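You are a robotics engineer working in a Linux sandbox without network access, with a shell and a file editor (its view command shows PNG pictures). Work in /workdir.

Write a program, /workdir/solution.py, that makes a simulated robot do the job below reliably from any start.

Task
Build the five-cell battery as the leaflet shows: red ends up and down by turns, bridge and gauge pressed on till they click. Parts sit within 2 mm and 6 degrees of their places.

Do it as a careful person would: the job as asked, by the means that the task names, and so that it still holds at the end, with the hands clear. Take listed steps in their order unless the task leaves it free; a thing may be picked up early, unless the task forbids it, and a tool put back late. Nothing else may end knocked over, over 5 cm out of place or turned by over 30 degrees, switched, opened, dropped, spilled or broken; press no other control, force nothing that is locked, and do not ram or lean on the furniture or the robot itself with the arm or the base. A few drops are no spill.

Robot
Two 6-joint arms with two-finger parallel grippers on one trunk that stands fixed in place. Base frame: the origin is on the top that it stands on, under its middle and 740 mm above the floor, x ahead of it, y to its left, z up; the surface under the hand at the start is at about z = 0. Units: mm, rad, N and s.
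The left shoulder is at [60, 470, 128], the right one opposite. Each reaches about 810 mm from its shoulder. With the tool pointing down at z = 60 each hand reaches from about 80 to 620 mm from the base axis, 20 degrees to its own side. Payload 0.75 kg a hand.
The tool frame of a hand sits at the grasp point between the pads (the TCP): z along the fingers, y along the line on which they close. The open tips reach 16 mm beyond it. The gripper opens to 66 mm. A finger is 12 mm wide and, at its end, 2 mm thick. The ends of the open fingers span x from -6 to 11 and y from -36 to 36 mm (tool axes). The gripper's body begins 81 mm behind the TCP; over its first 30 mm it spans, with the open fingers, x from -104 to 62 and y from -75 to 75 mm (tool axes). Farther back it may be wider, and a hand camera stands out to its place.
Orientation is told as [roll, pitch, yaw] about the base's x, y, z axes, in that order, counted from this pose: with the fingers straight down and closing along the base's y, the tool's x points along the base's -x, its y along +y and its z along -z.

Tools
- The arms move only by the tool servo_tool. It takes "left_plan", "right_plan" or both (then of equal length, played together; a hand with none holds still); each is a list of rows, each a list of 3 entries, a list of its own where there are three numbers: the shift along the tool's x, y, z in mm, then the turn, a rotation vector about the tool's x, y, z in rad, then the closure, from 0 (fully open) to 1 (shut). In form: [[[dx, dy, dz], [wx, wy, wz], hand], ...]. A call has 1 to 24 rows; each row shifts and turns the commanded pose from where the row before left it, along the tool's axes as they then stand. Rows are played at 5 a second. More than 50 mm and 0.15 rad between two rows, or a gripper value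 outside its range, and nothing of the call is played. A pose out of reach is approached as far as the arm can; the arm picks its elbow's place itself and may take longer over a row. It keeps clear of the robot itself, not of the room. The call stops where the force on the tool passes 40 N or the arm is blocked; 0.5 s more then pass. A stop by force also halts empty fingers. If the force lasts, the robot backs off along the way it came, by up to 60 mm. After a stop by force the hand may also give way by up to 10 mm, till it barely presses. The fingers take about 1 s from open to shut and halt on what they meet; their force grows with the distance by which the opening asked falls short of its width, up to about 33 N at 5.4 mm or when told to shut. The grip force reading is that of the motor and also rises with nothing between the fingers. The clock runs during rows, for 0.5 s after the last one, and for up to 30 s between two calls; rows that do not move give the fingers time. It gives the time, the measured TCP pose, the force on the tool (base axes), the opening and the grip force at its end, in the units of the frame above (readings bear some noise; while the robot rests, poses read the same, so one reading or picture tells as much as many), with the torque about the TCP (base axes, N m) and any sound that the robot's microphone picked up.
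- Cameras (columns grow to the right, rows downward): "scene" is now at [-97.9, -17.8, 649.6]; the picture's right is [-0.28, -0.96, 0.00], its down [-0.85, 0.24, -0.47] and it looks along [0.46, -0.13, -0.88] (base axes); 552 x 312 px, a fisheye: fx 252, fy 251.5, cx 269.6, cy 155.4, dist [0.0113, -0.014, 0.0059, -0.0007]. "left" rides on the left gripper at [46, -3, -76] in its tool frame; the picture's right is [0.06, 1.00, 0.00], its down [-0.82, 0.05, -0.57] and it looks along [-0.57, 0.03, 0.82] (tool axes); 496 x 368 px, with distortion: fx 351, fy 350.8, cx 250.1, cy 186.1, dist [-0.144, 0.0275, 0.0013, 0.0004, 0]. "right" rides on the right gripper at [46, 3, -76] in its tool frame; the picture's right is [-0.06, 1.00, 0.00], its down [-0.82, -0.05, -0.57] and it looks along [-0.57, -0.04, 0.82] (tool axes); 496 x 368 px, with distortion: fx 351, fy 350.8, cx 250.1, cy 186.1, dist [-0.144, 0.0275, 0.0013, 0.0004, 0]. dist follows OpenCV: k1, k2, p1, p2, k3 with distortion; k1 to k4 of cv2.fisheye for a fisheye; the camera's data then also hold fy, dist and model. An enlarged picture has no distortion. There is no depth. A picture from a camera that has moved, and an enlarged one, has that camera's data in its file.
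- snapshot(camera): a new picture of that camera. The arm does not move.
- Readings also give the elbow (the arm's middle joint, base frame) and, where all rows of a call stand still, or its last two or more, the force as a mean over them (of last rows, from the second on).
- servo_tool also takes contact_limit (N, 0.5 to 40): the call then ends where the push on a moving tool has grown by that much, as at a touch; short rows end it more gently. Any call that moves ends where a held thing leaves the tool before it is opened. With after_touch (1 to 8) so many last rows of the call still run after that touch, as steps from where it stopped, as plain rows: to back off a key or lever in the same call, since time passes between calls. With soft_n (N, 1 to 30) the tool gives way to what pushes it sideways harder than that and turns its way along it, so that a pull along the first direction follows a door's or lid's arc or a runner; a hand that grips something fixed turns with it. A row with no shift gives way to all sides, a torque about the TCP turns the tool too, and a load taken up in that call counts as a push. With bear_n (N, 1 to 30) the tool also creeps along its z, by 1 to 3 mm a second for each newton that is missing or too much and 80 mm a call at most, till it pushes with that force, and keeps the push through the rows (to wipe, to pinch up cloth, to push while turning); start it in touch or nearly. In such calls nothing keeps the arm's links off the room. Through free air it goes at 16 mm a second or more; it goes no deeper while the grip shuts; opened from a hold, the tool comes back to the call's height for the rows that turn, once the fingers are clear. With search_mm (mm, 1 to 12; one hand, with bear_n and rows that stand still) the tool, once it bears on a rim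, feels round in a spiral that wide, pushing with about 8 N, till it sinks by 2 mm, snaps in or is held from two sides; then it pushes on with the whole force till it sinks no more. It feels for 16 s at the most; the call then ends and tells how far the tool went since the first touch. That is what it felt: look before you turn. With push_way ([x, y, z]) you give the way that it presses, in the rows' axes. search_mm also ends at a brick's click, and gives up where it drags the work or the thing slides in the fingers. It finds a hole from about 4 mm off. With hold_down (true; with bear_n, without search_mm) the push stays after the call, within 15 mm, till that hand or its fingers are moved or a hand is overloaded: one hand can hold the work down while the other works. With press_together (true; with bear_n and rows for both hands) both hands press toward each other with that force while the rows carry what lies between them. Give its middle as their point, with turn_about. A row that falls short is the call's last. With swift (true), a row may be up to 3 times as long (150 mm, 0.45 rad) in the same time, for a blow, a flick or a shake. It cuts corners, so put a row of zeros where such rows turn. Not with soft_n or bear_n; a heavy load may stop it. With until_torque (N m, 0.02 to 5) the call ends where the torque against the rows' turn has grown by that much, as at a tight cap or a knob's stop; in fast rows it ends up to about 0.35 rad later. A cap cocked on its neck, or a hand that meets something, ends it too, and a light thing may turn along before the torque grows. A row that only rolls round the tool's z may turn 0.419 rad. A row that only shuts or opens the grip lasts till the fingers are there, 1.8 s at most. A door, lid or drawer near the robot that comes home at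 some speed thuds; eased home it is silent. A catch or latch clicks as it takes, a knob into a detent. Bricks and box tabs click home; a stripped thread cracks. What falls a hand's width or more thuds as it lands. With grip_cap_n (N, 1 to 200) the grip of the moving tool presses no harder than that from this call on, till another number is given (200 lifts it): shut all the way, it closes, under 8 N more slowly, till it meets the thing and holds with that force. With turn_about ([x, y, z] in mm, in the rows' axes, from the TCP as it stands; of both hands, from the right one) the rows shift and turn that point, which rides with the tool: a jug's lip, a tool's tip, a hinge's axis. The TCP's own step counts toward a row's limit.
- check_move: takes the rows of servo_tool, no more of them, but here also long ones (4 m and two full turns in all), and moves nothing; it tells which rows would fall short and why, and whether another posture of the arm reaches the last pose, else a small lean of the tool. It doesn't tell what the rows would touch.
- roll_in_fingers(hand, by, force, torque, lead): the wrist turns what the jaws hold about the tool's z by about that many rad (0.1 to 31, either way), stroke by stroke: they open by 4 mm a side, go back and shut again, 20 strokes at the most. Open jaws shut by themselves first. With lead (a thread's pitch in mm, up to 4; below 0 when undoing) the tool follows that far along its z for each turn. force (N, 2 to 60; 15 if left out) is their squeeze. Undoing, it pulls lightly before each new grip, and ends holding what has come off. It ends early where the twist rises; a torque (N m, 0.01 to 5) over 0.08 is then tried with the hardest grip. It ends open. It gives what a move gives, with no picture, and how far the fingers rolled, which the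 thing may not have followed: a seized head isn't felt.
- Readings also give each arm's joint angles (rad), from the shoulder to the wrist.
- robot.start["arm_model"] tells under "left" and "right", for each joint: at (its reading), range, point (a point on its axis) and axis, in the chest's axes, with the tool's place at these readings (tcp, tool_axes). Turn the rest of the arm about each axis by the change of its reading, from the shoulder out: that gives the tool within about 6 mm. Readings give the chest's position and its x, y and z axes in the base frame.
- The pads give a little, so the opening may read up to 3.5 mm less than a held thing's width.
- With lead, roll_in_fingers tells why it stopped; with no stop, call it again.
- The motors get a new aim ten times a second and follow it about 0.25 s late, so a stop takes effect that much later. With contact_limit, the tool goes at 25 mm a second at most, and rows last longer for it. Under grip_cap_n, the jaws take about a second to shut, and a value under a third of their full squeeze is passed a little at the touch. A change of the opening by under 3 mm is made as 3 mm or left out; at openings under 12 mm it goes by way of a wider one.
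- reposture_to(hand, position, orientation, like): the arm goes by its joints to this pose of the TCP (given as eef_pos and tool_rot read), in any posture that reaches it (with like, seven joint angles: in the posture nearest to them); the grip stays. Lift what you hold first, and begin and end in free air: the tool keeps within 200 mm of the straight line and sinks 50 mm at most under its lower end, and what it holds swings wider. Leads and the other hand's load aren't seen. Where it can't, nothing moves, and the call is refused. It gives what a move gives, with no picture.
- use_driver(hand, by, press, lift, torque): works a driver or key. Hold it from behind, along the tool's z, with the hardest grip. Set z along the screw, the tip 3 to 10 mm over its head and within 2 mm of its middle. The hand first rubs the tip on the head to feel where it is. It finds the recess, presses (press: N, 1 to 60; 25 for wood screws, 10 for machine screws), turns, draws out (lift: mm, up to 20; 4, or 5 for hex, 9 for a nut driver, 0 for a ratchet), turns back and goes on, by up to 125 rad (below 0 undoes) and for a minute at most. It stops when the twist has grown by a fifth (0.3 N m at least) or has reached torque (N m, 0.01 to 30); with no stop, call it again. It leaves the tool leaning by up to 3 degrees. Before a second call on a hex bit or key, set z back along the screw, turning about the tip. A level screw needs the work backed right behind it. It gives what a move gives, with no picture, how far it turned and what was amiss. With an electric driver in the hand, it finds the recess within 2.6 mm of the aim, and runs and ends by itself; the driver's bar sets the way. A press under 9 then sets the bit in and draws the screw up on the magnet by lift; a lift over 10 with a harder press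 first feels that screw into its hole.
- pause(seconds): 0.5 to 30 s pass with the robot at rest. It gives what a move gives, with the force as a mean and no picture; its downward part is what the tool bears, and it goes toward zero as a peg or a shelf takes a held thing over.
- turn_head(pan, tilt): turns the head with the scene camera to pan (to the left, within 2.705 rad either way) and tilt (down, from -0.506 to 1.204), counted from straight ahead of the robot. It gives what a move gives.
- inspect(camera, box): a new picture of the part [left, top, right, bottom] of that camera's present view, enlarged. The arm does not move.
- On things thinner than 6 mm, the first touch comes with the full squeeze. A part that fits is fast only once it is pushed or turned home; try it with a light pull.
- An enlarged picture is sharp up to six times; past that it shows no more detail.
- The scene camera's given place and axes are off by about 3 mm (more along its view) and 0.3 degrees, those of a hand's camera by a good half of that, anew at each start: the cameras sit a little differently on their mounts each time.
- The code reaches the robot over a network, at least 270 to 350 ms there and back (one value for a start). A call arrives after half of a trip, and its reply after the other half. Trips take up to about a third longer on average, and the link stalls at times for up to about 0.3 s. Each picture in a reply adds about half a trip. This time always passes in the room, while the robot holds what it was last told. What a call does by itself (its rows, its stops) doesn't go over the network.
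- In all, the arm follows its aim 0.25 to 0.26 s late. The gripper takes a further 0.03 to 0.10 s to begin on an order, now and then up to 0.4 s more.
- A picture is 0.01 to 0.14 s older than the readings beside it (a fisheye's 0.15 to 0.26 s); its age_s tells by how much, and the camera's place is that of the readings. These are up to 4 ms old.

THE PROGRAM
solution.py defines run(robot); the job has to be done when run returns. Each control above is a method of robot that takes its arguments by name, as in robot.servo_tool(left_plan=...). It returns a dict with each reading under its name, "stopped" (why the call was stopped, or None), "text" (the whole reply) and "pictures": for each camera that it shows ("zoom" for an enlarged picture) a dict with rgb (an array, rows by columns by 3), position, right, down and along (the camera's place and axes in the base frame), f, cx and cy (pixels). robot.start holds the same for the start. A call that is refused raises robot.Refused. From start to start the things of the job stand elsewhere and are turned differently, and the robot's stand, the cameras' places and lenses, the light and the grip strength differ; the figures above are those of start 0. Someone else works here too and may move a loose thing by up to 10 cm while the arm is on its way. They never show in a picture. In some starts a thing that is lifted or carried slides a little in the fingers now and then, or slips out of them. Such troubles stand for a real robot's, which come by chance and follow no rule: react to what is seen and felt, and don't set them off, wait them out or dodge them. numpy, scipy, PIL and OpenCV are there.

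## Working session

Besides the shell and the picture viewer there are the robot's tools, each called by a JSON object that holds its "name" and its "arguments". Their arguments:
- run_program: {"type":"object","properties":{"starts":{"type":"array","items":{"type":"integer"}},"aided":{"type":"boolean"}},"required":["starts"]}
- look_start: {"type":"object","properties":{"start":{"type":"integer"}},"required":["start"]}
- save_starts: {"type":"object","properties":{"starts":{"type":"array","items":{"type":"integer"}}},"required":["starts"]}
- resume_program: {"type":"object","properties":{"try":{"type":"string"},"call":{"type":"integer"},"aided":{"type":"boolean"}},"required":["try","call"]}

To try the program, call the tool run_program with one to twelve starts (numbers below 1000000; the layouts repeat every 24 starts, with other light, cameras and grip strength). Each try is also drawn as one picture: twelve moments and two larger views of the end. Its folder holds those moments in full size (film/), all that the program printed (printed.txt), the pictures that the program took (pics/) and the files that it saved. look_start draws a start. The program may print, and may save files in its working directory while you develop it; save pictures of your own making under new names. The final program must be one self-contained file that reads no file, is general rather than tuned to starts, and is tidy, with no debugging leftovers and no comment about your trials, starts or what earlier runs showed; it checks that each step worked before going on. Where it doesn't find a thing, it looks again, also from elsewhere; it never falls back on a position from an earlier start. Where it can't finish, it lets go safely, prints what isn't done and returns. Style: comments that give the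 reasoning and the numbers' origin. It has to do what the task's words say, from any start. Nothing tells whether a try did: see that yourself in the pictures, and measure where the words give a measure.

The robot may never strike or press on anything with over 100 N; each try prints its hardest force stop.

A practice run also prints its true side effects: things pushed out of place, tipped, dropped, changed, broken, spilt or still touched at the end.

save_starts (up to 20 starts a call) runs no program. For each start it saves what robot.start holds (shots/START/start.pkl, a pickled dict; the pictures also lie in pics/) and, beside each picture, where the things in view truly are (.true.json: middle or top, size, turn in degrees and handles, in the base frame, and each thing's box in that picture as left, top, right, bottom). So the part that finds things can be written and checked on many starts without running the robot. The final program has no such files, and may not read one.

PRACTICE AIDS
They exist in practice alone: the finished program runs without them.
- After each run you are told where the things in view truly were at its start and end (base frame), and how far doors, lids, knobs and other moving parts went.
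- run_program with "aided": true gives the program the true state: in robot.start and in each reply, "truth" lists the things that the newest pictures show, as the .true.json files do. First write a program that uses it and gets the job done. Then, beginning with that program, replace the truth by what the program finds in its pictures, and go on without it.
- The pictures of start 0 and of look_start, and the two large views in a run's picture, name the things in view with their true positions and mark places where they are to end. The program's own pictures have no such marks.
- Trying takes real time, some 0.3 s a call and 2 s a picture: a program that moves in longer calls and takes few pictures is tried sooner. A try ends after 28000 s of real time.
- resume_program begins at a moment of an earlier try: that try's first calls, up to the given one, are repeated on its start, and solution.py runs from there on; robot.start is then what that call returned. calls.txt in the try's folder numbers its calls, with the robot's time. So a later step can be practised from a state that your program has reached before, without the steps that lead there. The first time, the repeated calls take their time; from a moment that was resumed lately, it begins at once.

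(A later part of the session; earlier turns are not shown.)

```bash
cd /workdir; cat src/p4*.py src/p5*.py
```

```text
# ---------------------------------------------------------------- vision

# The paints' colours under white light, the table's taken as 1.
PALETTE = np.array([(1, 1, 1), (.25, .25, .27), (1.2, .62, .12), (.55, .35, .85), (1.1, .22, .2), (.22, .52, .27),
                    (1.05, .85, .55), (.7, .7, .72), (.95, .95, .95), (1.25, 1.18, 1.08)])
SEEN_AS = np.array([TABLE, BLACK, ORANGE, PURPLE, RED, GREEN, WOOD, TABLE, TABLE, TABLE])
Edges = namedtuple("Edges", "points pixels normals before beyond")
Fit = namedtuple("Fit", "pose information quality")
GOOD, FAIR = 0.8, 0.55              # merits: a true fit in plain view is over the first, a false one under the second
SCATTER = np.random.default_rng(0).normal(size=(40, 6))     # where a poor fit begins again, in sigmas


class Picture:
    """An enlarged picture, which is free of distortion, with its colours balanced on the table's.

    Its paints are named on a grid of samples, `pitch` pixels apart.
    """

    def __init__(self, data, white, pitch=3):
        self.f, self.centre = data["f"], np.array([data["cx"], data["cy"]])
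        self.pose, self.rgb, self.pitch = camera_pose(data), data["rgb"], pitch
        self.size = np.array(self.rgb.shape[1::-1])
        self.soft = cv2.GaussianBlur(self.rgb.astype(np.float32), (0, 0), 0.8) / np.float32(white)
        self.paints = name_paints(self.soft[::pitch, ::pitch].copy())
        self.samples = np.indices(self.paints.shape)[::-1].reshape(2, -1).T * pitch
        self.hidden = np.zeros(self.paints.shape, np.uint8)

    def hide(self, corners):
        """Mark what lies behind a convex piece of the robot."""
        if (corners[:, 2] > 5).sum() > 2:
            outline = cv2.convexHull(np.int32(self.pixels(corners[corners[:, 2] > 5]) / self.pitch * 16))
            cv2.fillConvexPoly(self.hidden, outline, 1, shift=4)

    def pixels(self, points):
        return points[..., :2] / np.maximum(points[..., 2:], 1) * self.f + self.centre

    def rays(self, pixels):
        return np.c_[(pixels - self.centre) / self.f, np.ones(len(pixels))]

    def shows(self, pixels):
        inside = ((pixels > 4) & (pixels < self.size - 5)).all(1)
        column, row = np.clip(pixels / self.pitch + 0.5, 0, np.array(self.hidden.shape[::-1]) - 1).astype(int).T
        return inside & (self.hidden[row, column] == 0)


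def name_paints(colours):
    """The likeliest paint of each pixel. Orange turns pink in a glare."""
    hue, saturation, value = cv2.split(cv2.cvtColor(colours, cv2.COLOR_RGB2HSV))
    tinted = (saturation > 0.2) & (saturation * value > 0.06)
    return np.select([tinted & ((hue < 13) | (hue > 330)),
                      tinted & (hue < 48) & (saturation > np.interp(hue, (20, 32), (0.3, 0.7))),
                      tinted & (hue < 56) & (value > 0.3),
                      tinted & (hue >= 56) & (hue < 175),
                      tinted & (hue > 245),
                      value < 0.5],
                     [RED, ORANGE, WOOD, GREEN, PURPLE, BLACK], TABLE)


def camera_pose(data):
    axes = np.array([data["right"], data["down"], data["along"]]).T
    return frame(Rotation.from_matrix(axes).as_matrix(), data["position"])


def cast(bodies, rays):
    """Depth, paint, face and body that each ray meets first; bodies are (kind, pose in the camera)."""
    depth = np.full(len(rays), np.inf)
    paint, face, body = np.zeros(len(rays), int), np.zeros(len(rays), int), np.full(len(rays), -1)
    unit = rays / np.linalg.norm(rays, axis=1)[:, None]
    for n, (kind, pose) in enumerate(bodies):
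        middle = apply(pose, kind.middle)
        near = np.flatnonzero(middle @ middle - (unit @ middle) ** 2 < kind.radius ** 2)
        eye, own = inv(pose)[:3, 3], (rays[near] @ pose[:3, :3]).T + 1e-12
        for k, prism in enumerate(kind.prisms if len(near) else ()):
            distance, side = prism.hit(eye, own)
            first = distance < depth[near]
            met = near[first]
            depth[met], paint[met], body[met] = distance[first], prism.paint, n
            face[met] = (n * 64 + k + 1) * 64 + side[first]
    return depth, paint, face, body


def sketch(picture, bodies):
    """The paint that each sample should show, and the number of the body there."""
    _, paint, _, body = cast(bodies, picture.rays(picture.samples))
    return SEEN_AS[paint].reshape(picture.paints.shape), body.reshape(picture.paints.shape)


def grown(mask, by):
    return cv2.dilate(np.uint8(mask), np.ones((2 * by + 1,) * 2)) > 0


def unexplained(picture, bodies):
    """The samples that show neither the robot nor the paint of one of these bodies."""
    paint, body = sketch(picture, bodies)
    free = picture.hidden == 0
    for colour in range(BLACK, GREY):
        free &= ~(grown(paint == colour, 1) & (picture.paints == colour))
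    for n, (kind, _) in enumerate(bodies):
        if kind is LEAFLET:         # its many small drawings are not in the model
            free &= body != n
    return free


def misses(picture, kind):
    """How much each sample speaks against the body's being there; a foreign paint may just lie on top of it."""
    return np.where(np.isin(picture.paints, [TABLE, WOOD, *kind.colours]), 1, 0.25)


def agreement(picture, bodies):
    """For each colour of the first body, how many samples agree with the picture and how many bear on it."""
    kind = bodies[0][0]
    paint, body = sketch(picture, bodies)
    shown, counts = picture.hidden == 0, []
    near = grown((body == 0) & (paint != TABLE), 3) & shown
    for colour in kind.colours:
        due, seen = (body == 0) & (paint == colour) & shown, picture.paints == colour
        lacking = misses(picture, kind)[due & ~grown(seen, 1)].sum()
        counts.append(((due & seen).sum(), lacking + (near & seen & ~grown(paint == colour, 1)).sum()))
    return np.array(counts)[:, 0], np.sum(counts, 1) + 1


def likeness(picture, bodies, pose):
    """The share of agreement at this pose. Each colour counts by the root of its area, so that a small one has its say."""
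    hits, total = agreement(picture, [(bodies[0][0], pose)] + bodies[1:])
    return (hits / np.sqrt(total)).sum() / np.sqrt(total).sum()


def mistaken(picture, bodies, pose):
    """Whether the colours speak clearly for the first body's lying the other way round."""
    return any(likeness(picture, bodies, pose @ turned) > likeness(picture, bodies, pose) + 0.1
               for turned in LOOK_ALIKES.get(bodies[0][0], ()))


def slide(picture, free, kind, pose, doubt):
    """Move a body across the picture, as far as `doubt` allows, to where its paints match best; with the score."""
    paint = sketch(picture, [(kind, pose)])[0]
    own = paint != TABLE
    if not own.any():
        return 0, pose
    layers = [(grown(own, 2) & ~own, -0.5 * np.isin(picture.paints, kind.colours))]
    layers += [(paint == colour, np.where(picture.paints == colour, 1, -misses(picture, kind))) for colour in kind.colours]
    score = sum(fftconvolve(np.float32(votes * free), np.float32(mask[::-1, ::-1])) for mask, votes in layers)
    moves = (np.indices(score.shape).reshape(2, -1).T - own.shape + 1)[:, ::-1] * picture.pitch
    ray = picture.rays(picture.samples[own.ravel()].mean(0)[None])
    middle = apply(inv(pose), ray * apply(pose, kind.middle)[2])
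    jacobian = slopes(picture, pose, middle[[0, 0]], np.eye(2))
    firmness = np.linalg.inv(jacobian @ doubt @ jacobian.T)
    best = np.argmax(score.ravel() - 1e6 * ((moves @ firmness * moves).sum(1) > 16))      # within four sigmas
    return score.flat[best], pose @ step(doubt @ jacobian.T @ firmness @ moves[best])


def visible_edges(picture, bodies):
    """The edge points of the first body that show, with no other edge within 2.5 px to confuse them."""
    kind, pose = bodies[0]
    edges = kind.edges(inv(pose)[:3, 3])
    points = apply(pose, edges[:, :3])
    pixels = picture.pixels(points)
    along = picture.pixels(apply(pose, edges[:, :3] + 0.1 * edges[:, 3:])) - pixels
    length = np.hypot(*along.T) + 1e-9
    normals = along[:, ::-1] * [-1, 1] / length[:, None]
    keep = np.flatnonzero(picture.shows(pixels) & (points[:, 2] > 20) & (length * points[:, 2] > 0.02 * picture.f))
    keep = keep[cast(bodies, picture.rays(pixels[keep]))[0] > points[keep, 2] - 0.3]
    probes = np.vstack([pixels[keep] + s * normals[keep] for s in (-2.5, -0.3, 0.3, 2.5)])
    _, paint, face, _ = (result.reshape(4, -1) for result in cast(bodies, picture.rays(probes)))
    plain = (paint[0] == paint[1]) & (paint[2] == paint[3]) & (face[1] != face[2])
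    plain &= (paint[1] != paint[2]) | ((face[0] == face[1]) & (face[2] == face[3]))
    keep = keep[plain]
    return Edges(edges[keep, :3], pixels[keep], normals[keep], paint[1, plain], paint[2, plain])


def find_edges(picture, edges, reach):
    """How far along its normal each edge point really lies, and how distinct it is there (0 to 1)."""
    way = np.arange(-reach - 2, reach + 2.1, 0.5)
    lines = edges.pixels[:, None] + way[None, :, None] * edges.normals[:, None]
    aside = (edges.normals[:, ::-1] * [-1.5, 1.5])[:, None]
    colour = sum(cv2.remap(picture.soft, np.float32(lines + k * aside), None, cv2.INTER_LINEAR,
                           borderMode=cv2.BORDER_REPLICATE) for k in (-1, 0, 1)) / 3
    change, way = colour[:, 2:] - colour[:, :-2], way[1:-1]
    strength = np.linalg.norm(change, axis=2)
    # Between two paints that differ clearly, the colour has to change the right way.
    expected = PALETTE[edges.beyond] - PALETTE[edges.before]
    contrast = np.linalg.norm(expected, axis=1)[:, None]
    strength[(contrast > 0.4) & (np.einsum("nkc,nc->nk", change, expected) < 0.2 * contrast * strength)] = 0
    peak = (strength[:, 1:-1] >= strength[:, :-2]) & (strength[:, 1:-1] > strength[:, 2:])
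    score = peak * np.sqrt(strength[:, 1:-1]) * np.exp(-0.5 * (way[1:-1] / (0.6 * reach)) ** 2)
    best, rows = score.argmax(1) + 1, np.arange(len(score))
    a, b, c = (strength[rows, best + k] for k in (-1, 0, 1))
    weight = np.clip((b - 0.02) / 0.09, 0, 1) * (score.max(1) > 0)      # the grain reaches 0.02
    return (way[best] + 0.25 * (a - c) / np.minimum(a - 2 * b + c, -1e-6)) * (weight > 0), weight


def slopes(picture, pose, points, normals):
    """Pixels that each point moves along its normal per unit of the body's twist."""
    seen = apply(pose, points)
    pull = np.c_[normals, -(normals * seen[:, :2]).sum(1) / seen[:, 2]] * picture.f / seen[:, 2:] @ pose[:3, :3]
    return np.c_[pull, np.cross(points, pull)]


def fit_edges(picture, bodies, start, doubt, widest):
    """Fit the first body to the picture, from `start`; its listed pose is the prior, `doubt` its covariance.

    The quality is the share of its edges, by their contrast, that then lie within 1.2 px or 0.4 mm of a real one.
    """
    (kind, prior), pose, firmness = bodies[0], start, np.linalg.inv(doubt)
    for reach in np.geomspace(widest, 3, 4):
        edges = visible_edges(picture, [(kind, pose)] + bodies[1:])
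        if len(edges.points) < 12:
            return None
        offset, weight = find_edges(picture, edges, reach)
        jacobian = slopes(picture, pose, edges.points, edges.normals)
        so_far, x = twist(inv(prior) @ pose), np.zeros(6)
        for scale in reach / np.arange(1, 6):
            # Errors run alike along an edge, so each point counts as no better than half the reach.
            trust = weight / (1 + ((offset - jacobian @ x) / scale) ** 2) ** 2 / (reach / 2) ** 2
            information = jacobian.T @ (jacobian * trust[:, None])
            x = np.linalg.solve(information + firmness, jacobian.T @ (trust * offset) - firmness @ so_far)
        pose = pose @ step(x)
    clear = np.clip(np.linalg.norm(PALETTE[edges.beyond] - PALETTE[edges.before], axis=1) / 0.4, 0.1, 1)
    met = (abs(offset - jacobian @ x) < max(1.2, 0.4 * picture.f / pose[2, 3])) & (weight > 0.1)
    return Fit(pose, information, clear[met].sum() / (clear.sum() + 2))


def rated_fit(picture, bodies, start, doubt, widest):
    """An edge fit, after its merit: 1 where all its edges and all its colours agree with the picture."""
    fit = fit_edges(picture, bodies, start, doubt, widest)
    if fit is None:
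        return 0, None
    # A glare turns black as light as the table. The holder has edges enough to go by; the gauge, if nearly all are met.
    at_least = {HOLDER: fit.quality, GAUGE: 2 * fit.quality - 1.1}.get(bodies[0][0], 0)
    return (fit.quality + max(likeness(picture, bodies, fit.pose), at_least)) / 2, fit


def best_fit(picture, bodies, doubt, widest):
    """Fit the first body from its listed pose and, while that comes out poor, from elsewhere within `doubt`."""
    kind, prior = bodies[0]

    def starts():
        free, pose = unexplained(picture, bodies[1:]), prior
        for _ in range(2):
            pose = slide(picture, free, kind, pose, doubt)[1]
        yield pose
        yield from (prior @ step(jump) for jump in SCATTER @ np.linalg.cholesky(doubt).T)
        if kind is HOLDER and fit and doubt[0, 0] > 10 ** 2:        # one socket may have been taken for another
            yield from [fit.pose @ shift(*socket) for socket in SOCKETS]

    merit, fit = rated_fit(picture, bodies, prior, doubt, widest)
    tried = [picture.pixels(apply(prior, kind.corners))]
    for start in starts() if merit < GOOD else ():
        corners = picture.pixels(apply(start, kind.corners))
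        if merit < GOOD and abs(corners - tried).max((1, 2)).min() > 8:      # a fit reaches that far by itself
            tried.append(corners)
            merit, fit = max((merit, fit), rated_fit(picture, bodies, start, doubt, 10), key=first)
    moved = twist(inv(prior) @ fit.pose) if fit else np.zeros(6)
    return merit * (moved @ np.linalg.solve(doubt, moved) < 50), fit


def model_error(pose, points):
    """The covariance that no fit of these edge points gets below, as models and edges are off by 0.15 to 0.3 mm.

    From afar they are off by more. The distance is told by the size alone, so it is the worse the smaller the part that shows.
    """
    x, y, z = middle = apply(pose, points.mean(0))
    distance = np.linalg.norm(middle)
    sight = inv(pose) @ turn(z=np.arctan2(y, x)) @ turn(y=np.arccos(z / distance)) @ shift(z=distance)
    size = np.linalg.norm(apply(inv(sight), points)[:, :2].std(0))
    sigmas = np.array([0.15, 0.15, 0.3 * distance / size, 0.25 / size, 0.25 / size, 0.15 / size])
    return spread(sigmas * max(1, distance / 300), sight)


# ---------------------------------------------------------------- the arm

# The right arm's sizes and joint ranges, as robot.start["arm_model"] gives them (its third joint is fixed).
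SHOULDER, UPPER_ARM, FOREARM, WRIST = np.array([60., -470., 128.]), np.array([60., 0., 300.]), 300., 199.8
# The ranges are cut by 0.1 rad to leave room for corrections. The elbow and the wrist's bend keep
# off their singularities, at 0.2 and 0 rad, near which the arm does not follow its aim.
LOWEST, HIGHEST = np.array([-2.95, -1.7, 0.7, -2.95, 0.3, -2.95]), np.array([2.95, 1.12, 3.0, 2.95, 2.1, 2.95])
DOWN = turn(y=np.pi)                # the tool's axes when its roll, pitch and yaw are 0
WIDE = 66.                          # the gripper's full opening


def links(joints):
    """The frames after the six joints, the last of them moved out to the TCP."""
    waist = frame(origin=SHOULDER) @ turn(z=joints[0])
    upper = waist @ turn(y=joints[1])
    fore = upper @ shift(*UPPER_ARM) @ turn(y=joints[2])
    rolled = fore @ shift(z=FOREARM) @ turn(z=joints[3])
    bent = rolled @ turn(y=joints[4])
    return waist, upper, fore, rolled, bent, bent @ turn(z=joints[5]) @ shift(z=WRIST)


def tool_pose(joints):
    return links(joints)[-1]


def tool_slopes(joints):
    """The tool's twist per radian of each joint."""
    frames = links(joints)
    return np.array([adjoint(inv(frames[-1]) @ link)[:, axis] for link, axis in zip(frames, (5, 4, 4, 5, 4, 5))]).T


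def joints_for(tool):
    """The elbow-up joint angles for a pose of the tool, or for many; beyond its reach the arm is stretched toward it."""
    x, y, z = np.moveaxis(tool[..., :3, 3] - WRIST * tool[..., :3, 2] - SHOULDER, -1, 0)
    upper, crook = np.linalg.norm(UPPER_ARM), np.arctan2(UPPER_ARM[0], UPPER_ARM[2])
    bend = np.arccos(np.clip((x ** 2 + y ** 2 + z ** 2 - upper ** 2 - FOREARM ** 2) / (2 * upper * FOREARM), -1, 1))
    lean = np.arctan2(np.hypot(x, y), z) - np.arctan2(FOREARM * np.sin(bend), upper + FOREARM * np.cos(bend))
    waist, pitch = np.arctan2(y, x), lean + bend
    along = np.stack([np.sin(pitch) * np.cos(waist), np.sin(pitch) * np.sin(waist), np.cos(pitch)], -1)
    side = np.stack([-np.sin(waist), np.cos(waist), 0 * waist], -1)
    rest = np.stack([np.cross(side, along), side, along], -2) @ tool[..., :3, :3]      # the tool in the forearm's axes
    return np.stack([waist, lean - crook, bend + crook, np.arctan2(rest[..., 1, 2], rest[..., 0, 2]),
                     np.arccos(np.clip(rest[..., 2, 2], -1, 1)), np.arctan2(rest[..., 2, 1], -rest[..., 2, 0])], -1)


def spare_turn(joints):
    """How far each joint is from the nearer end of its range."""
    return np.minimum(joints - LOWEST, HIGHEST - joints)


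def arch(start, goal, bulge, count=9):
    """A way from one set of joint angles to another, from whose middle the joints swerve by `bulge`."""
    shares = np.linspace(0, 1, count)
    way = start + np.outer(shares ** 2 * (3 - 2 * shares), goal - start) + np.outer(np.sin(np.pi * shares), bulge)
    return np.clip(way, np.min([LOWEST, start, goal], 0), np.max([HIGHEST, start, goal], 0))


def read_tool(reply):
    return frame(Rotation.from_euler("xyz", reply["right_tool_rot"]).as_matrix(), reply["right_eef_pos"]) @ DOWN


def stride(before, after):
    """The move between two sets of joint angles, in rows of the longest kind (50 mm, 0.15 rad) less a margin."""
    move = twist(inv(tool_pose(before)) @ tool_pose(after))
    return max(np.linalg.norm(move[:3]) / 48, np.linalg.norm(move[3:]) / 0.144)


def paced(way, pace):
    """Rows along a list of joint angles, at `pace` of the top speed, gentle at both ends."""
    gone = np.cumsum([0] + [stride(a, b) + 1e-9 for a, b in zip(way, way[1:])])
    count = int(gone[-1] / pace + 2)
    speed = np.minimum(1, np.minimum(np.arange(count) + 0.7, count - 0.3 - np.arange(count)) / 2)
    marks = np.cumsum(speed) / speed.sum() * gone[-1]
    return list(np.array([np.interp(marks, gone, joint) for joint in np.transpose(way)]).T)


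class Arm:
    """Drives the right arm by its joint readings, making up for the joints' sag and friction.

    A joint that turns comes to rest at its aim, plus its sag, less its drag in the way it turned.
    Both are learned after every free move, starting from what is usual for this arm.
    """

    def __init__(self, robot):
        self.robot, self.clicks = robot, 0
        self.load = None                # the width of what the fingers hold
        self.take(robot.start)
        self.aim, self.closure = self.joints, 0.
        self.sag, self.drag = np.zeros(6), np.array([3, 17, 11, 4, 5, 4]) * 1e-3
        self.doubt = np.array([np.diag([8e-3, 0.3 * drag]) ** 2 for drag in self.drag])

    def take(self, reply):
        self.joints, self.opening = joints_for(read_tool(reply)), reply["right_grip_width"]
        self.push = reply["right_wrist_force"][2]
        self.clicks += bool(re.search("heard:.*(snap|click)", reply["text"]))

    def row(self, before, after):
        move = twist(inv(tool_pose(before)) @ tool_pose(after))
        return [move[:3].tolist(), move[3:].tolist(), self.closure]

    def play(self, aims, **options):
        """Send joint aims as rows; a step that is too long for one row is split."""
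        way = [self.aim]
        for aim in aims:
            way.extend(np.linspace(way[-1], aim, int(1.03 * stride(way[-1], aim)) + 2)[1:])
        for part in np.array_split(np.arange(1, len(way)), (len(way) + 22) // 24):
            reply = self.robot.servo_tool(right_plan=[self.row(way[k - 1], way[k]) for k in part], **options)
            self.take(reply)
            self.aim = way[part[-1]]
            halt = reply["stopped"] or ("a pose was out of reach" if "out of reach" in reply["text"] else "")
            if halt:
                self.aim = self.joints      # the next rows count from where the arm is
                self.doubt[:, 0, 0] += 8e-3 ** 2
            if self.load and ("left the tool" in halt or self.opening < self.load - 5):
                raise Dropped("the part has left the fingers")
            if halt:
                raise Halted(halt)

    def reaches(self, tool):
        """Whether the robot, which keeps a distance from its own body, would come to this reading of the tool."""
        way = [*arch(self.aim, joints_for(tool @ shift(z=-80)), (0, -0.35, 0, 0, 0, 0)), joints_for(tool) - self.sag]
        return "fall short" not in self.robot.check_move(right_plan=[self.row(*pair) for pair in zip(way, way[1:])])["text"]

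    def follow(self, rows, opening=None, free=True, **options):
        """Move through these joint readings, one a row; `free` says that nothing is touched on the way."""
        if opening is not None:
            self.closure = 1 - float(opening) / WIDE
        trail = [self.joints] * 3 + rows
        # A joint has to be led by its whole drag as soon as it is to turn by 2 mrad.
        ways = [np.clip((row - earlier) / 2e-3, -1, 1) for row, earlier in zip(rows, trail)]
        aims = [row - self.sag + way * self.drag for row, way in zip(rows, ways)]
        self.play(aims + aims[-1:], **options)
        self.doubt[:, 0, 0] += (1e-3 + 8e-3 * min(1, np.linalg.norm(rows[-1] - trail[0]))) ** 2
        for j in np.flatnonzero(abs(ways[-1]) == 1) if free else ():
            weights = np.array([1, -ways[-1][j]])
            gain = self.doubt[j] @ weights / (weights @ self.doubt[j] @ weights + 2e-3 ** 2)
            miss = np.clip(self.joints[j] - rows[-1][j], -0.03, 0.03)       # more than that is no sag
            self.sag[j], self.drag[j] = (self.sag[j], self.drag[j]) + gain * miss
            self.doubt[j] -= np.outer(gain, weights @ self.doubt[j])

    def grip(self, opening):
        """Work the fingers alone, and wait for them."""
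        self.closure = 1 - float(opening) / WIDE
        self.play([self.aim] * 2)


def slab(*sections):
    """Corners of a solid between two rectangles, each given as z, two x and two y."""
    return np.array([(x, y, z) for z, xs, ys in sections for x, y in product(xs, ys)], float)


def finger(side, opening):
    """A finger's three pieces in the tool's frame: a wedge, thin at the tip, whose pad leans back a little."""
    sections = [(z, xs, side * (opening / 2 + np.array(ys))) for z, xs, ys in (
        (16, (-3, 8), (0, 2)), (-30, (-19, 24), (3, 23)), (-52, (-28, 33), (5, 28)), (-75, (-20, 25), (6, 28)))]
    return [slab(*pair) for pair in zip(sections, sections[1:])]


def block(xs, ys, zs):
    return slab(*[(z, xs, ys) for z in zs])


# The finger rail, the camera, the bracket opposite it and the wrist, in the tool's frame.
HAND = [block((-24, 32), (-75, 75), (-75, -104)), block((32, 62), (-11, 11), (-68, -92)),
        block((-108, -20), (-26, 26), (-98, -150)), block((-42, 42), (-42, 42), (-104, -235))]


def studded(piece, gap):
    """Points on the faces of a piece, about `gap` apart."""
    corners = piece.reshape(2, 2, 2, 3)
    counts = [2 + int(np.linalg.norm(np.diff(corners, axis=k), axis=3).max() / gap) for k in range(3)]
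    shares = [np.linspace((1, 0), (0, 1), count) for count in counts]
    outer = np.ones(counts, bool)
    outer[1:-1, 1:-1, 1:-1] = False
    return np.einsum("ai,bj,ck,ijkx->abcx", *shares, corners)[outer]
```

```bash
cd /workdir; cat src/p6*.py src/p7*.py
```

```text
# ---------------------------------------------------------------- what is known, and how well

class Node:
    """A frame that hangs on another one, or on the bench. Its error is a twist in its own axes."""

    def __init__(self, number, kind=None):
        self.slot, self.kind = slice(6 * number, 6 * number + 6), kind
        self.parent = self.local = None             # no local pose: not found yet, or lost

    @property
    def found(self):
        return self.local is not None and (self.parent is None or self.parent.found)

    @property
    def pose(self):
        return self.parent.pose @ self.local if self.parent else self.local

    @property
    def skin(self):
        return apply(self.pose, self.kind.skin)

    def jacobian(self, size):
        rows = adjoint(inv(self.local)) @ self.parent.jacobian(size) if self.parent else np.zeros((6, size))
        rows[:, self.slot] += np.eye(6)
        return rows

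    def correct(self, error):
        if self.local is not None:
            self.local = self.local @ step(error)


class Tool(Node):
    """The true tool frame. Its errors are the six angles by which the joints differ from their readings."""
    found = True

    def __init__(self, number, arm):
        super().__init__(number)
        self.arm, self.offsets = arm, np.zeros(6)

    @property
    def joints(self):
        return self.arm.joints + self.offsets

    @property
    def pose(self):
        return tool_pose(self.joints)

    def jacobian(self, size):
        rows = np.zeros((6, size))
        rows[:, self.slot] = tool_slopes(self.joints)
        return rows

    def correct(self, error):
        self.offsets = self.offsets + error


class Belief:
    """One Kalman filter over the tool, the two cameras and all things."""

    def __init__(self, arm, kinds):
        self.tool, self.hand, self.head = Tool(0, arm), Node(1), Node(2)
        self.things = [Node(number, kind) for number, kind in enumerate(kinds, 3)]
        self.size = 6 * (3 + len(kinds))
        self.doubt = np.zeros((self.size, self.size))

    def put(self, node, parent, local, doubt):
        """Forget all about a node, and hang it up anew."""
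        node.parent, node.local = parent, local
        self.doubt[node.slot], self.doubt[:, node.slot] = 0, 0
        self.loosen(node, doubt)

    def loosen(self, node, doubt):
        self.doubt[node.slot, node.slot] += doubt

    def between(self, viewer, node):
        """The node's pose in the viewer's frame (None is the bench's), and how all errors bear on that."""
        if viewer is None:
            return node.pose, node.jacobian(self.size)
        pose = inv(viewer.pose) @ node.pose
        return pose, node.jacobian(self.size) - adjoint(inv(pose)) @ viewer.jacobian(self.size)

    def hand_over(self, node, parent):
        """From now on the node moves with this parent."""
        change = np.eye(self.size)
        node.local, change[node.slot] = self.between(parent, node)
        node.parent, self.doubt = parent, change @ self.doubt @ change.T

    def observe(self, jacobian, surprise, noise):
        gain = self.doubt @ jacobian.T @ np.linalg.inv(jacobian @ self.doubt @ jacobian.T + noise)
        keep = np.eye(self.size) - gain @ jacobian
        self.doubt = keep @ self.doubt @ keep.T + gain @ noise @ gain.T
        for node in (self.tool, self.hand, self.head, *self.things):
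            node.correct((gain @ surprise)[node.slot])

    def absorb(self, jacobian, doubt, moved, information, floor):
        """Take in an edge fit that has `moved` a pose from its prior, whose covariance was `doubt`."""
        strengths, ways = np.linalg.eigh(information)
        root = (ways * np.sqrt(np.maximum(strengths, 1e-9))).T
        alone = moved + np.linalg.solve(root.T @ root, np.linalg.solve(doubt, moved))     # without the prior's pull
        self.observe(root @ jacobian, root @ alone, np.eye(6) + root @ floor @ root.T)


# ---------------------------------------------------------------- looking

HEAD = -0.5, 1.0                    # pan and tilt that put the whole work area in the middle of the fisheye
AREA = (70, 520), (-630, 170)       # x and y between which the job's things are looked for
KINDS = [LEAFLET, BOARD, RACK, HOLDER, BRIDGE, SPACER, *[CELL] * 5, CARD, GAUGE]       # in the order of the search


def grid(xs, ys, gap, z=0):
    return np.array([(x, y, z) for x in np.arange(xs[0], xs[1] + 1, gap) for y in np.arange(ys[0], ys[1] + 1, gap)])


def in_area(point):
    return all(low < value < high for value, (low, high) in zip(point, AREA))


def resting(kind, rest, x, y, yaw, floor):
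    """The pose of a thing that rests on a level floor with its middle over x, y."""
    pose = turn(z=yaw) @ rest
    middle, lowest = apply(pose, kind.middle), apply(pose, kind.corners)[:, 2].min()
    return shift(x - middle[0], y - middle[1], 0 if kind.lean == LEVEL else floor - lowest) @ pose


def resting_doubt(kind, pose, across):
    """The covariance of such a pose."""
    return spread([across, across, 0.2 + 25 * kind.lean, kind.lean, kind.lean, 0.2], level_at(pose, kind.middle))


class Sight(Belief):
    """Finds the things with the head's camera, and keeps track of them with both cameras."""

    def __init__(self, robot, arm):
        super().__init__(arm, KINDS)
        self.robot, self.arm = robot, arm
        self.holder, self.bridge = self.things[3:5]
        robot.turn_head(pan=HEAD[0], tilt=HEAD[1])
        self.lens = {self.head: robot.snapshot(camera="scene")["pictures"]["scene"],
                     self.hand: robot.start["pictures"]["right"]}
        self.mount = inv(read_tool(robot.start)) @ camera_pose(self.lens[self.hand])
        # The errors are those that the robot's description names.
        self.doubt_joints()
        self.put(self.hand, self.tool, self.mount, spread([1.5] * 3 + [0.004] * 3))
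        self.put(self.head, None, camera_pose(self.lens[self.head]), spread([3, 3, 5] + [0.005] * 3))
        self.white, self.last_joints = {}, arm.joints

    def doubt_joints(self):
        self.put(self.tool, None, None, np.diag([0.02, 0.015, 0.015, 0.035, 0.035, 0.04]) ** 2)

    def known(self, *left_out):
        return [thing for thing in self.things if thing.found and thing not in left_out]

    def play(self, thing, by):
        """The covariance of a shift by about so many mm: between the pads, or along what the thing rests on."""
        if thing.parent is self.tool:
            return spread(by * np.array([1, 0.2, 1, 0.5 / thing.kind.radius, 0.045, 0.5 / thing.kind.radius]), inv(thing.local) @ shift(z=12))
        lean = thing.kind.lean
        return spread(by * np.array([1, 1, 2 * lean, 0.1 * lean, 0.1 * lean, 1 / thing.kind.radius]),
                      level_at(thing.pose, thing.kind.middle))

    def nudged(self, thing, by):
        self.loosen(thing, self.play(thing, by))

    def bodies(self, camera, things):
        view = inv(camera.pose)
        return [(thing.kind, view @ thing.pose) for thing in things]

    def photograph(self, camera, points, pitch=3):
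        """An enlarged picture round these points, with the robot marked in it; None if they are out of view."""
        lens, seen = self.lens[camera], apply(inv(camera.pose), points)
        size = np.array(lens["rgb"].shape[1::-1])
        aside = np.hypot(*seen[:, :2].T) + 1e-9
        angle = np.arctan2(aside, seen[:, 2])
        # Only a box is wanted, so both lenses are taken simply: the hand's lies between a pinhole and a fisheye.
        radius = angle if camera is self.head else (angle + np.tan(np.minimum(angle, 1.2))) / 2
        pixels = [lens["cx"], lens["cy"]] + seen[:, :2] * (lens["f"] * radius / aside)[:, None]
        pixels = pixels[((pixels > 0) & (pixels < size)).all(1)]
        if len(pixels) < 3:
            return None
        margin = 8 if camera is self.head else 30
        half = np.maximum(np.ptp(pixels, axis=0) / 2 + margin, size.max() / 12 if camera is self.head else size / 5)
        middle = (pixels.min(0) + pixels.max(0)) / 2
        box = np.r_[np.maximum(middle - half, 0), np.minimum(middle + half, size)]
        data = self.robot.inspect(camera="scene" if camera is self.head else "right", box=box.astype(int).tolist())["pictures"]["zoom"]
        if camera is self.hand:     # the arm may have crept on since its last reading
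            self.arm.joints = joints_for(camera_pose(data) @ inv(self.mount))
        # The joints' errors change a little with the posture: by some mrad for a radian.
        self.loosen(self.tool, np.eye(6) * (2e-3 ** 2 * np.linalg.norm(self.arm.joints - self.last_joints)))
        self.last_joints = self.arm.joints
        picture = Picture(data, self.white.get(camera, 128), pitch)
        self.hide_robot(picture, camera)
        if camera not in self.white:
            self.white[camera] = self.table_colour(picture, camera)
            hidden, picture = picture.hidden, Picture(data, self.white[camera], pitch)
            picture.hidden = hidden
        return picture

    def table_colour(self, picture, camera):
        """Most of the work area is bare table, so the median of what shows of it is the table's colour."""
        pixels = picture.pixels(apply(inv(camera.pose), grid((100, 400), (-330, 150), 8)))
        column, row = pixels[picture.shows(pixels)].astype(int).T
        return np.median(picture.rgb[row, column], axis=0)

    def hide_robot(self, picture, camera):
        view, tool = inv(camera.pose), self.tool.pose
        pieces = [apply(tool, piece) for side in (1, -1) for piece in finger(side, self.arm.opening)]
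        margin = 1.5
        if camera is self.head:
            _, upper, fore, rolled, _, _ = links(self.tool.joints)
            limbs = [upper[:3, 3], apply(upper, (0, 0, UPPER_ARM[2])), fore[:3, 3], rolled[:3, 3]]
            pieces += [apply(tool, piece) for piece in HAND]
            pieces += [np.vstack([ends[0] + 42 * BALL, ends[1] + 42 * BALL]) for ends in zip(limbs, limbs[1:])]
            for tier in ARM_BASE:
                picture.hide(apply(view, tier.skin))
            # Until the hand's camera has seen the bench, the arm's place is known only roughly.
            margin = 3 + 250 * np.sqrt(np.diag(self.doubt)[self.tool.slot].max())
        for piece in pieces:
            picture.hide(apply(view, (piece[:, None] + margin * BALL).reshape(-1, 3)))

    def measure(self, picture, camera, thing, reach=10, may_have_moved=True):
        """Fit a thing to a picture. True if it is about where it should be, False if not, None if it hardly shows."""
        prior, jacobian = self.between(camera, thing)
        bodies = self.bodies(camera, [thing] + self.known(thing))
        points = visible_edges(picture, bodies).points
        if len(points) < 15 or agreement(picture, bodies)[1].sum() < 40:
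            return None
        plain, floor = len(points) > len(thing.kind.rims) / 8, model_error(prior, points)
        doubt = jacobian @ self.doubt @ jacobian.T + floor
        merit, fit = best_fit(picture, bodies, doubt, reach)
        if merit < GOOD and plain and may_have_moved and thing.parent in (None, self.tool):
            # It may have slipped or been pushed. Only a clearly better fit is believed.
            play = self.play(thing, 6)
            afresh = best_fit(picture, bodies, doubt + play, 10)
            if afresh[0] > max(merit + 0.08, 0.7 if thing.parent else GOOD):
                self.loosen(thing, play)
                (merit, fit), doubt = afresh, doubt + play
        # In front of the black holder or fingers, the card's black chips tell nothing.
        if merit < FAIR or (not (thing.kind is CARD and thing.parent) and mistaken(picture, bodies, fit.pose)):
            return False if plain else None
        # Where many edges are not met, some that are met are the wrong ones.
        floor *= (1 + 10 * max(0, 0.85 - fit.quality)) ** 2
        self.absorb(jacobian, doubt, twist(inv(prior) @ fit.pose), fit.information, floor)
        return True

    def whole(self, thing):
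        """The model of a thing together with the parts that sit in it."""
        parts = [(self.whole(part), part.local) for part in self.things if part.parent is thing and part.local is not None]
        if not parts:
            return thing.kind
        colours = dict.fromkeys(thing.kind.colours + [colour for kind, _ in parts for colour in kind.colours])
        prisms = thing.kind.prisms + [prism.moved(pose) for kind, pose in parts for prism in kind.prisms]
        return Kind(thing.kind.name, list(colours), prisms, lean=thing.kind.lean)

    def find(self, thing, camera, overview):
        """Look for a thing at every patch of its main colour that nothing known explains, the largest first."""
        kind, eye, others = self.whole(thing), camera.pose, self.bodies(camera, self.known())
        free = unexplained(overview, others)
        count, _, stats, middles = cv2.connectedComponentsWithStats(np.uint8(free & (overview.paints == kind.colours[0])))
        areas, best = stats[:, cv2.CC_STAT_AREA], (FAIR, None, None)
        for patch in sorted(range(1, count), key=lambda n: -areas[n])[:8]:
            ray = overview.rays(middles[[patch]] * overview.pitch)
            way = eye[:3, :3] @ ray[0]
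            spot = eye[:3, 3] + way * (20 - eye[2, 3]) / way[2]
            if best[0] < GOOD and areas[patch] > kind.radius / 8 and (in_area(spot) or kind is LEAFLET):
                picture = self.photograph(camera, spot + 1.4 * kind.radius * BALL)
                places = [(spot, self.floor_under(spot[None])[0])]
                behind = eye[:3, 3] + way * min(cast(others, ray)[0][0], 1e4)
                if behind[2] > 15 and kind.lean > 0.1 and in_area(behind):      # it may lie on top of what is there
                    places.append((behind + way * 9 / way[2], behind[2]))
                for place in places if picture else ():
                    best = max(best, (*self.search(kind, camera, picture, *place), picture), key=first)
        _, pose, picture = best
        if picture is not None:
            self.put(thing, None, pose, resting_doubt(kind, pose, 20))
            if not self.measure(picture, camera, thing, 4):
                thing.local = None
            elif kind.lean > 0.1:
                self.settle(thing)

    def search(self, kind, camera, picture, spot, floor):
        """Try every way of resting and every yaw near a spot; gives the merit and the pose of the best."""
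        view, others = inv(camera.pose), self.bodies(camera, self.known())
        free = unexplained(picture, others)

        def slid(pose, across):
            score, seen = slide(picture, free, kind, view @ pose, resting_doubt(kind, pose, across))
            return score, inv(view) @ seen

        def fitted(pose, reach):
            """A fit counts for less where most of it is out of view, hidden, or explained by other things."""
            seen = view @ pose
            merit, fit = rated_fit(picture, [(kind, seen)] + others, seen, resting_doubt(kind, pose, 10), reach)
            if fit is None:
                return 0, pose
            whole, shown = (sketch(picture, [(kind, fit.pose)] + more)[1] == 0 for more in ([], others))
            share = picture.shows(picture.pixels(apply(fit.pose, kind.skin))).mean() / 0.8
            return merit * min(1, share, (shown & free).sum() / (0.65 * whole.sum() + 1)), inv(view) @ fit.pose

        best = 0, None
        for rest, odds in kind.rests:
            if best[0] > 0.95 * odds:
                break
            yaws = circle(48 if kind.radius > 60 else 24)
            tries = [slid(resting(kind, rest, *spot[:2], yaw, floor), kind.radius / 5) for yaw in yaws]
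            peaks = [this for k, this in enumerate(tries) if this[0] >= max(tries[k - 1][0], tries[k + 1 - len(yaws)][0])]
            merit, pose = max((fitted(slid(pose, 5)[1], 10) for _, pose in sorted(peaks, key=first)[-4:]), key=first)
            if kind.lean > 0.1 and 0.4 < merit < 0.9:     # it may lean on a board's edge
                pivot = frame(origin=apply(pose, kind.middle))
                leans = [pivot @ turn(0.35 * np.cos(way), 0.35 * np.sin(way)) @ inv(pivot) @ pose for way in circle(8)]
                merit, pose = max((merit + 0.02, pose), *(fitted(lean, 5) for lean in leans), key=first)
            best = max(best, (merit * odds, pose), key=first)
        if best[0] > FAIR and mistaken(picture, [(kind, view @ best[1])] + others, view @ best[1]):
            return max((fitted(best[1] @ turned, 5) for turned in LOOK_ALIKES[kind]), key=first)
        return best

    def floor_under(self, points):
        """The height of the table, or of a board or plate, under each point."""
        floor = np.zeros(len(points))
        for board in self.known():
            if board.kind in (BOARD, RACK, HOLDER):
                plate = board.kind.prisms[0]
                floor[(abs(apply(inv(board.pose), points)[:, :2] - plate.middle) < plate.half - 1).all(1)] = BASE_TOP
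        return floor

    def touches(self, thing, gap):
        """Take in that a thing touches what it seemed to be so far above. That tells its distance better than its size."""
        up = thing.pose[2, :3]
        self.observe(np.r_[up, np.cross(thing.kind.middle, up)][None] @ thing.jacobian(self.size), [-gap], np.eye(1) * 0.6 ** 2)

    def settle(self, thing):
        """A loose thing near the table or a board lies on it."""
        gap = (thing.skin[:, 2] - self.floor_under(thing.skin)).min()
        if gap < 10:
            self.touches(thing, gap)

    def check(self, thing):
        """Measure a thing with the head's camera; it is lost if that shows it to be gone."""
        picture = self.photograph(self.head, thing.skin)
        verdict = picture and self.measure(picture, self.head, thing)
        if verdict is False:
            thing.local = None
        return verdict

    def survey(self, camera, kind=None):
        """Search the camera's whole view for all that is missing, or for that of one kind."""
        missing = [thing for thing in self.things if thing.local is None and kind in (None, thing.kind)]
        overview = missing and self.photograph(camera, grid(*AREA, 30), pitch=2)
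        for thing in missing if overview else ():
            self.find(thing, camera, overview)
```

```bash
cd /workdir; cat src/p8*.py
```

```text
# ---------------------------------------------------------------- planning

Grip = namedtuple("Grip", "pose width")         # the tool's pose in the part's frame, and the part's width there
PAD = 2.5, 16                       # x of the fingers' middle and z of their tips, in the tool's frame
SAFE = 25                           # the room that is kept on long moves
BACK_OFF = 45                       # from a grip to the pose from which it is looked at
STEEPEST = np.radians(57)           # a flatter tool has its camera on the table
REGRIP = 3                          # the cost of putting a part down on the way; a plain grip in the open costs 0.2


def grips(points, width, bite, angles, across=np.eye(4)):
    """Grips that close along the part's y (turned by `across`) at these points, with the tips `bite` beyond them.

    The angles, in degrees about the closing line, count from a hand that comes down the part's z.
    """
    return [Grip(shift(*point) @ across @ turn(y=np.radians(angle)) @ DOWN @ turn(z=half) @ shift(-PAD[0], 0, bite - PAD[1]), width)
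            for point, angle, half in product(points, angles, (0, np.pi))]


LENGTHWISE, EDGEWISE = turn(z=np.pi / 2), turn(x=np.pi / 2)
GRIPS = {
    # Only the top 6.5 mm of the card, its ends and a gap of 18 mm in its middle are free of chips.
    CARD: (grips([(0, 0, 14.5)], 1.6, 5, (0, 20, -20, 35, -35))
           + grips([(22, 0, 16.5)], 1.6, 3, (20,)) + grips([(-22, 0, 16.5)], 1.6, 3, (-20,))),
    # A tip that leans on a lying cell clears the table by 2 mm.
    CELL: (grips([(0, 0, 20)], 18, 4, (0, 15, 37, 45, 53, 90)) + grips([(0, 0, -20)], 18, 4, (180, 165, 143, 135, 127, 90))
           + grips([(0, 0, 0)], 18, 4, (90, 70, 110)) + grips([(0, 0, 27), (0, 0, -27)], 18, 4, (90,))),
    SPACER: grips([(x, 0, 0) for x in (0, -24, 24)], 28, 2.5, (0,)),
    BRIDGE: grips([(x, 0, 0) for x in (0, -24, 24)], 32, 4.5, (0,)),
    # The gauge's lowest 5.2 mm go into the socket.
    GAUGE: (grips([(0, 0, 3)], 17.8, 3.5, (0,)) + grips([(0, 0, 3)], 34, 3.5, (0,), LENGTHWISE)
            + grips([(0, 0, 3)], 17.8, 2, (20, 37)) + grips([(0, 0, 3)], 34, 2, (20, 37, 50), LENGTHWISE)
            + grips([(0, 0, 0)], 17.8, 2.5, (20, 45, 90, 135, 160, 180))
            + grips([(0, 0, 0)], 34, 2.5, (20, 45, 70, 90, 110, 135, 160, 180), LENGTHWISE)
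            + grips([(0, 0, 0)], 17.4, 2.5, (0, 25, -25, 45, -45), EDGEWISE))}
# A card that has fallen flat is taken by its large chip or, if it lies on its chips, by its ends.
FALLEN_CARD = (grips([(14.5, -4.2, 2)], 11, 0, (-37, -45, -53), LENGTHWISE) + grips([(14.5, -1, 6.5)], 11, 0, (-90,), LENGTHWISE)
               + grips([(0, 0, 9)], 56, 0, (37, 45, 53), LENGTHWISE) + grips([(0, -3, 0)], 56, 0, (90,), LENGTHWISE))
# The turns that leave a part as it was.
SYMMETRIES = {kind: np.array([turn(z=angle) for angle in circle(count)])
              for kind, count in ((CARD, 1), (CELL, 24), (SPACER, 2), (BRIDGE, 1), (GAUGE, 2))}
# The gauge is so small and light that the pads turn it square to them from this far off, in rad.
SKEWS = {GAUGE: (0, 0.2, -0.2, 0.4, -0.4)}


def hull_points():
    """Points on the hand, the side of the finger that each belongs to, and the radius that closes the gaps between them."""
    pieces = [(piece, side, 10 if k else 4) for side in (1, -1) for k, piece in enumerate(finger(side, 0))]
    pieces += [(piece, 0, 15) for piece in HAND]
    rows = np.array([(*point, side, (gap - 4) / 2) for piece, side, gap in pieces for point in studded(piece, gap)])
    return rows[:, :3], rows[:, 3:4] * (0, 0.5, 0), rows[:, 4]


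HULL, HULL_SIDES, HULL_RADII = hull_points()


def room(points, radii, obstacles, enough):
    """The least gap between these balls and the obstacles, which are (kind, pose)."""
    gap = enough
    for kind, pose in obstacles:
        own = (points - pose[:3, 3]) @ pose[:3, :3]
        near = (abs(own - kind.middle) - kind.half).max(1) - radii < gap
        if near.any():
            gap = min(gap, (kind.distance(own[near]) - radii[near]).min())
    return gap


def off_limits(tool, enough):
    """About how far the hand is from the zone round the arm's base which the robot keeps it out of, however shut it is."""
    return room(apply(tool, HULL + WIDE * HULL_SIDES), 0 * HULL_RADII, [(KEEP_OUT, np.eye(4))], enough)


def clearance(joints, opening, obstacles, enough, load=np.zeros((0, 3))):
    """The room round the elbow, the forearm, the hand and the points of its load.

    All is taken 2 mm higher than it is, since a fingertip that just clears a top is in no danger.
    """
    frames = links(joints)
    arm = [apply(frames[1], (0, 0, UPPER_ARM[2])), *np.linspace(frames[2][:3, 3], frames[4][:3, 3], 8)]
    points = np.vstack([arm, apply(frames[5], np.vstack([HULL + opening * HULL_SIDES, load]))])
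    points[:, 2] += 2
    radii = np.r_[[48] * len(arm), HULL_RADII, np.zeros(len(load))]
    # The zone round the base is known to about 10 mm; within that, the robot itself is asked.
    return min(room(points, radii, obstacles, enough), (points[:, 2] - radii).min(), off_limits(frames[5], enough) + 12)


# Swerves for a long move: the shoulder lifts the hand and the elbow draws it in or out; failing these, all joints help.
BULGES = [*[(0, -up - inward, inward, 0, 0, 0) for up in (0, 0.1, 0.2, 0.35, 0.5) for inward in (0, -0.2, 0.3)],
          *np.random.default_rng(0).normal((0, -0.2, 0, 0, 0, 0), 0.25, (60, 6))]


def free_way(start, goal, opening, obstacles, load):
    """The first arch that has the safe room, or else the one that lacks the least share of it.

    Toward the ends, where things are near anyway, the room may narrow by 1 mm for every 6 mm of the way.
    """
    best = np.inf, None
    for bulge in BULGES:
        way = arch(start, goal, bulge, 12 + int(3 * stride(start, goal) + 20 * np.linalg.norm(bulge)))
        gaps = np.array([clearance(joints, opening, obstacles, SAFE, load) for joints in way])
        gone = np.cumsum([0] + [48 * stride(a, b) for a, b in zip(way, way[1:])])
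        wanted = np.minimum(SAFE, np.minimum(gaps[0] + gone / 6, gaps[-1] + (gone[-1] - gone) / 6))
        best = min(best, (((wanted - gaps - 2) / np.maximum(wanted, 3)).max(), way), key=first)
        if best[0] < 0.1:
            break
    if best[0] > 0.85:
        raise Trouble("there is no free way for the hand")
    return best[1]


def strain(tools):
    """What poses of the tool cost by themselves: by their lean, and by joints near their ends."""
    lean, slant = np.arccos(np.clip(-tools[..., 2, 2], -1, 1)), tools[..., 2, 1]
    joints = joints_for(np.array([tools, tools @ shift(z=-BACK_OFF), lifted(tools, 35)]))
    spare = spare_turn(joints)
    cost = 2 * lean ** 2 + 8 * slant ** 2 + np.exp(-abs(spare[0]) / 0.12).sum(-1) + 0.03 * joints[0, ..., 5] ** 2
    # The fingers have to close about level.
    return np.where((lean < STEEPEST) & (abs(slant) < 0.45) & (spare.min((0, -1)) > 0), cost, np.inf)


def tightness(tool, width, obstacles):
    """What it costs that the open hand comes near other things, at a grip and on its way there."""
    gap = min(clearance(joints_for(tool @ shift(z=-back)), width + 5, obstacles, 10) + back / 12 for back in (0, 12, 28, BACK_OFF))
    return np.inf if gap < -1.5 else 6 * (np.exp(-gap / 2.5) - np.exp(-4))


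def free_spots(obstacles):
    """The x and y of the two freest spots in front of the robot."""
    spots = grid((140, 320), (-330, 0), 20, 9)
    merit = np.array([room(spot[None], np.zeros(1), obstacles, 90) for spot in spots])
    merit -= 0.05 * np.linalg.norm(spots - (200, -200, 9), axis=1)
    best = spots[merit.argmax()]
    return best[:2], spots[np.argmax(merit - 1e3 * (np.linalg.norm(spots - best, axis=1) < 70)), :2]


def stopovers(kind, obstacles):
    """The poses in which a part can be put down there. The card stands only in a slot."""
    rests = ON_ITS_SIDE if kind is CARD else [rest for rest, odds in kind.rests if odds == 1]
    return [resting(kind, rest, x, y, yaw, 0) for x, y in free_spots(obstacles) for rest in rests
            for yaw in circle(1 if kind is CELL and abs(rest[2, 2]) > 0.5 else 12)]


def skewed(pose, angle):
    """The pose of a thing after it has turned on the spot."""
    return frame(turn(z=angle)[:3, :3] @ pose[:3, :3], pose[:3, 3])


Move = namedtuple("Move", "cost skew grip target final")


def best_move(kind, pose, goal, obstacles, reluctance, held=None):
    """The first move of the cheapest way for a part to its goal, maybe by stopovers, where it is gripped anew.

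    `held` is the grip that the part is in already. With no goal, any stopover will do. The dear checks, of
    tightness and of the caller's `reluctance` to have the tool at a pose, are made only on ways that look best.
    """
    known = FALLEN_CARD if kind is CARD and pose[2, 2] < 0.5 else GRIPS[kind]
    options, symmetries = known + [held] * bool(held), SYMMETRIES[kind]
    skews = (0,) if held else SKEWS.get(kind, (0,))
    places = [skewed(pose, skew) for skew in skews] + stopovers(kind, obstacles) + [goal] * (goal is not None)
    places = np.array(places)[:, None] @ symmetries
    tools = places[:, None] @ np.array([grip.pose for grip in options])[:, None]
    cost = strain(tools) + 0.1                          # by place, grip and symmetry
    unchecked, sources = np.ones(cost.shape, bool), len(skews)
    ends = np.arange(sources, len(places)) if goal is None else np.array([len(places) - 1])
    weight = np.where(np.isin(np.arange(len(places)), ends), 2, 1)       # the last placing has to be the surest
    cost *= weight[:, None, None]
    # A grip far from the middle lets a part swing.
    swing = np.array([0.03 * np.linalg.norm(apply(grip.pose, (PAD[0], 0, 12))[:2]) for grip in options])
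    cost[:sources] += 8 * np.abs(skews)[:, None, None] + swing[:, None]
    if held:
        cost[0], cost[0, -1], unchecked[0] = np.inf, 0, False
    while True:
        least = cost.min(2)
        takes = least + np.where(np.arange(len(options)) < len(known), 0, np.inf)
        takes[0] = least[0]
        carries = takes[:, None] + least[None] + REGRIP     # from, to, grip
        carries[:, :sources] = np.inf
        totals, before, _ = dijkstra(carries.min(2), indices=range(sources), return_predecessors=True, min_only=True)
        way = [ends[totals[ends].argmin()]]
        if np.isinf(totals[way[0]]):
            return Move(np.inf, 0, None, None, False)
        while way[0] >= sources:
            way.insert(0, before[way[0]])
        stances = [(place, grip, cost[place, grip].argmin())
                   for leg in zip(way, way[1:]) for grip in [carries[leg].argmin()] for place in leg]
        doubtful = [stance for stance in stances if unchecked[stance]]
        if not doubtful:
            (source, grip, symmetry), (place, _, turned) = stances[:2]
            grip = Grip(symmetries[symmetry] @ options[grip].pose, options[grip].width)
            return Move(totals[way[-1]], skews[source], grip, places[place, turned], len(way) == 2 and goal is not None)
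        for stance in doubtful:
            extra = tightness(tools[stance], options[stance[1]].width, obstacles)
            cost[stance] += weight[stance[0]] * (extra + reluctance(tools[stance]) if np.isfinite(extra) else extra)
            unchecked[stance] = False
```

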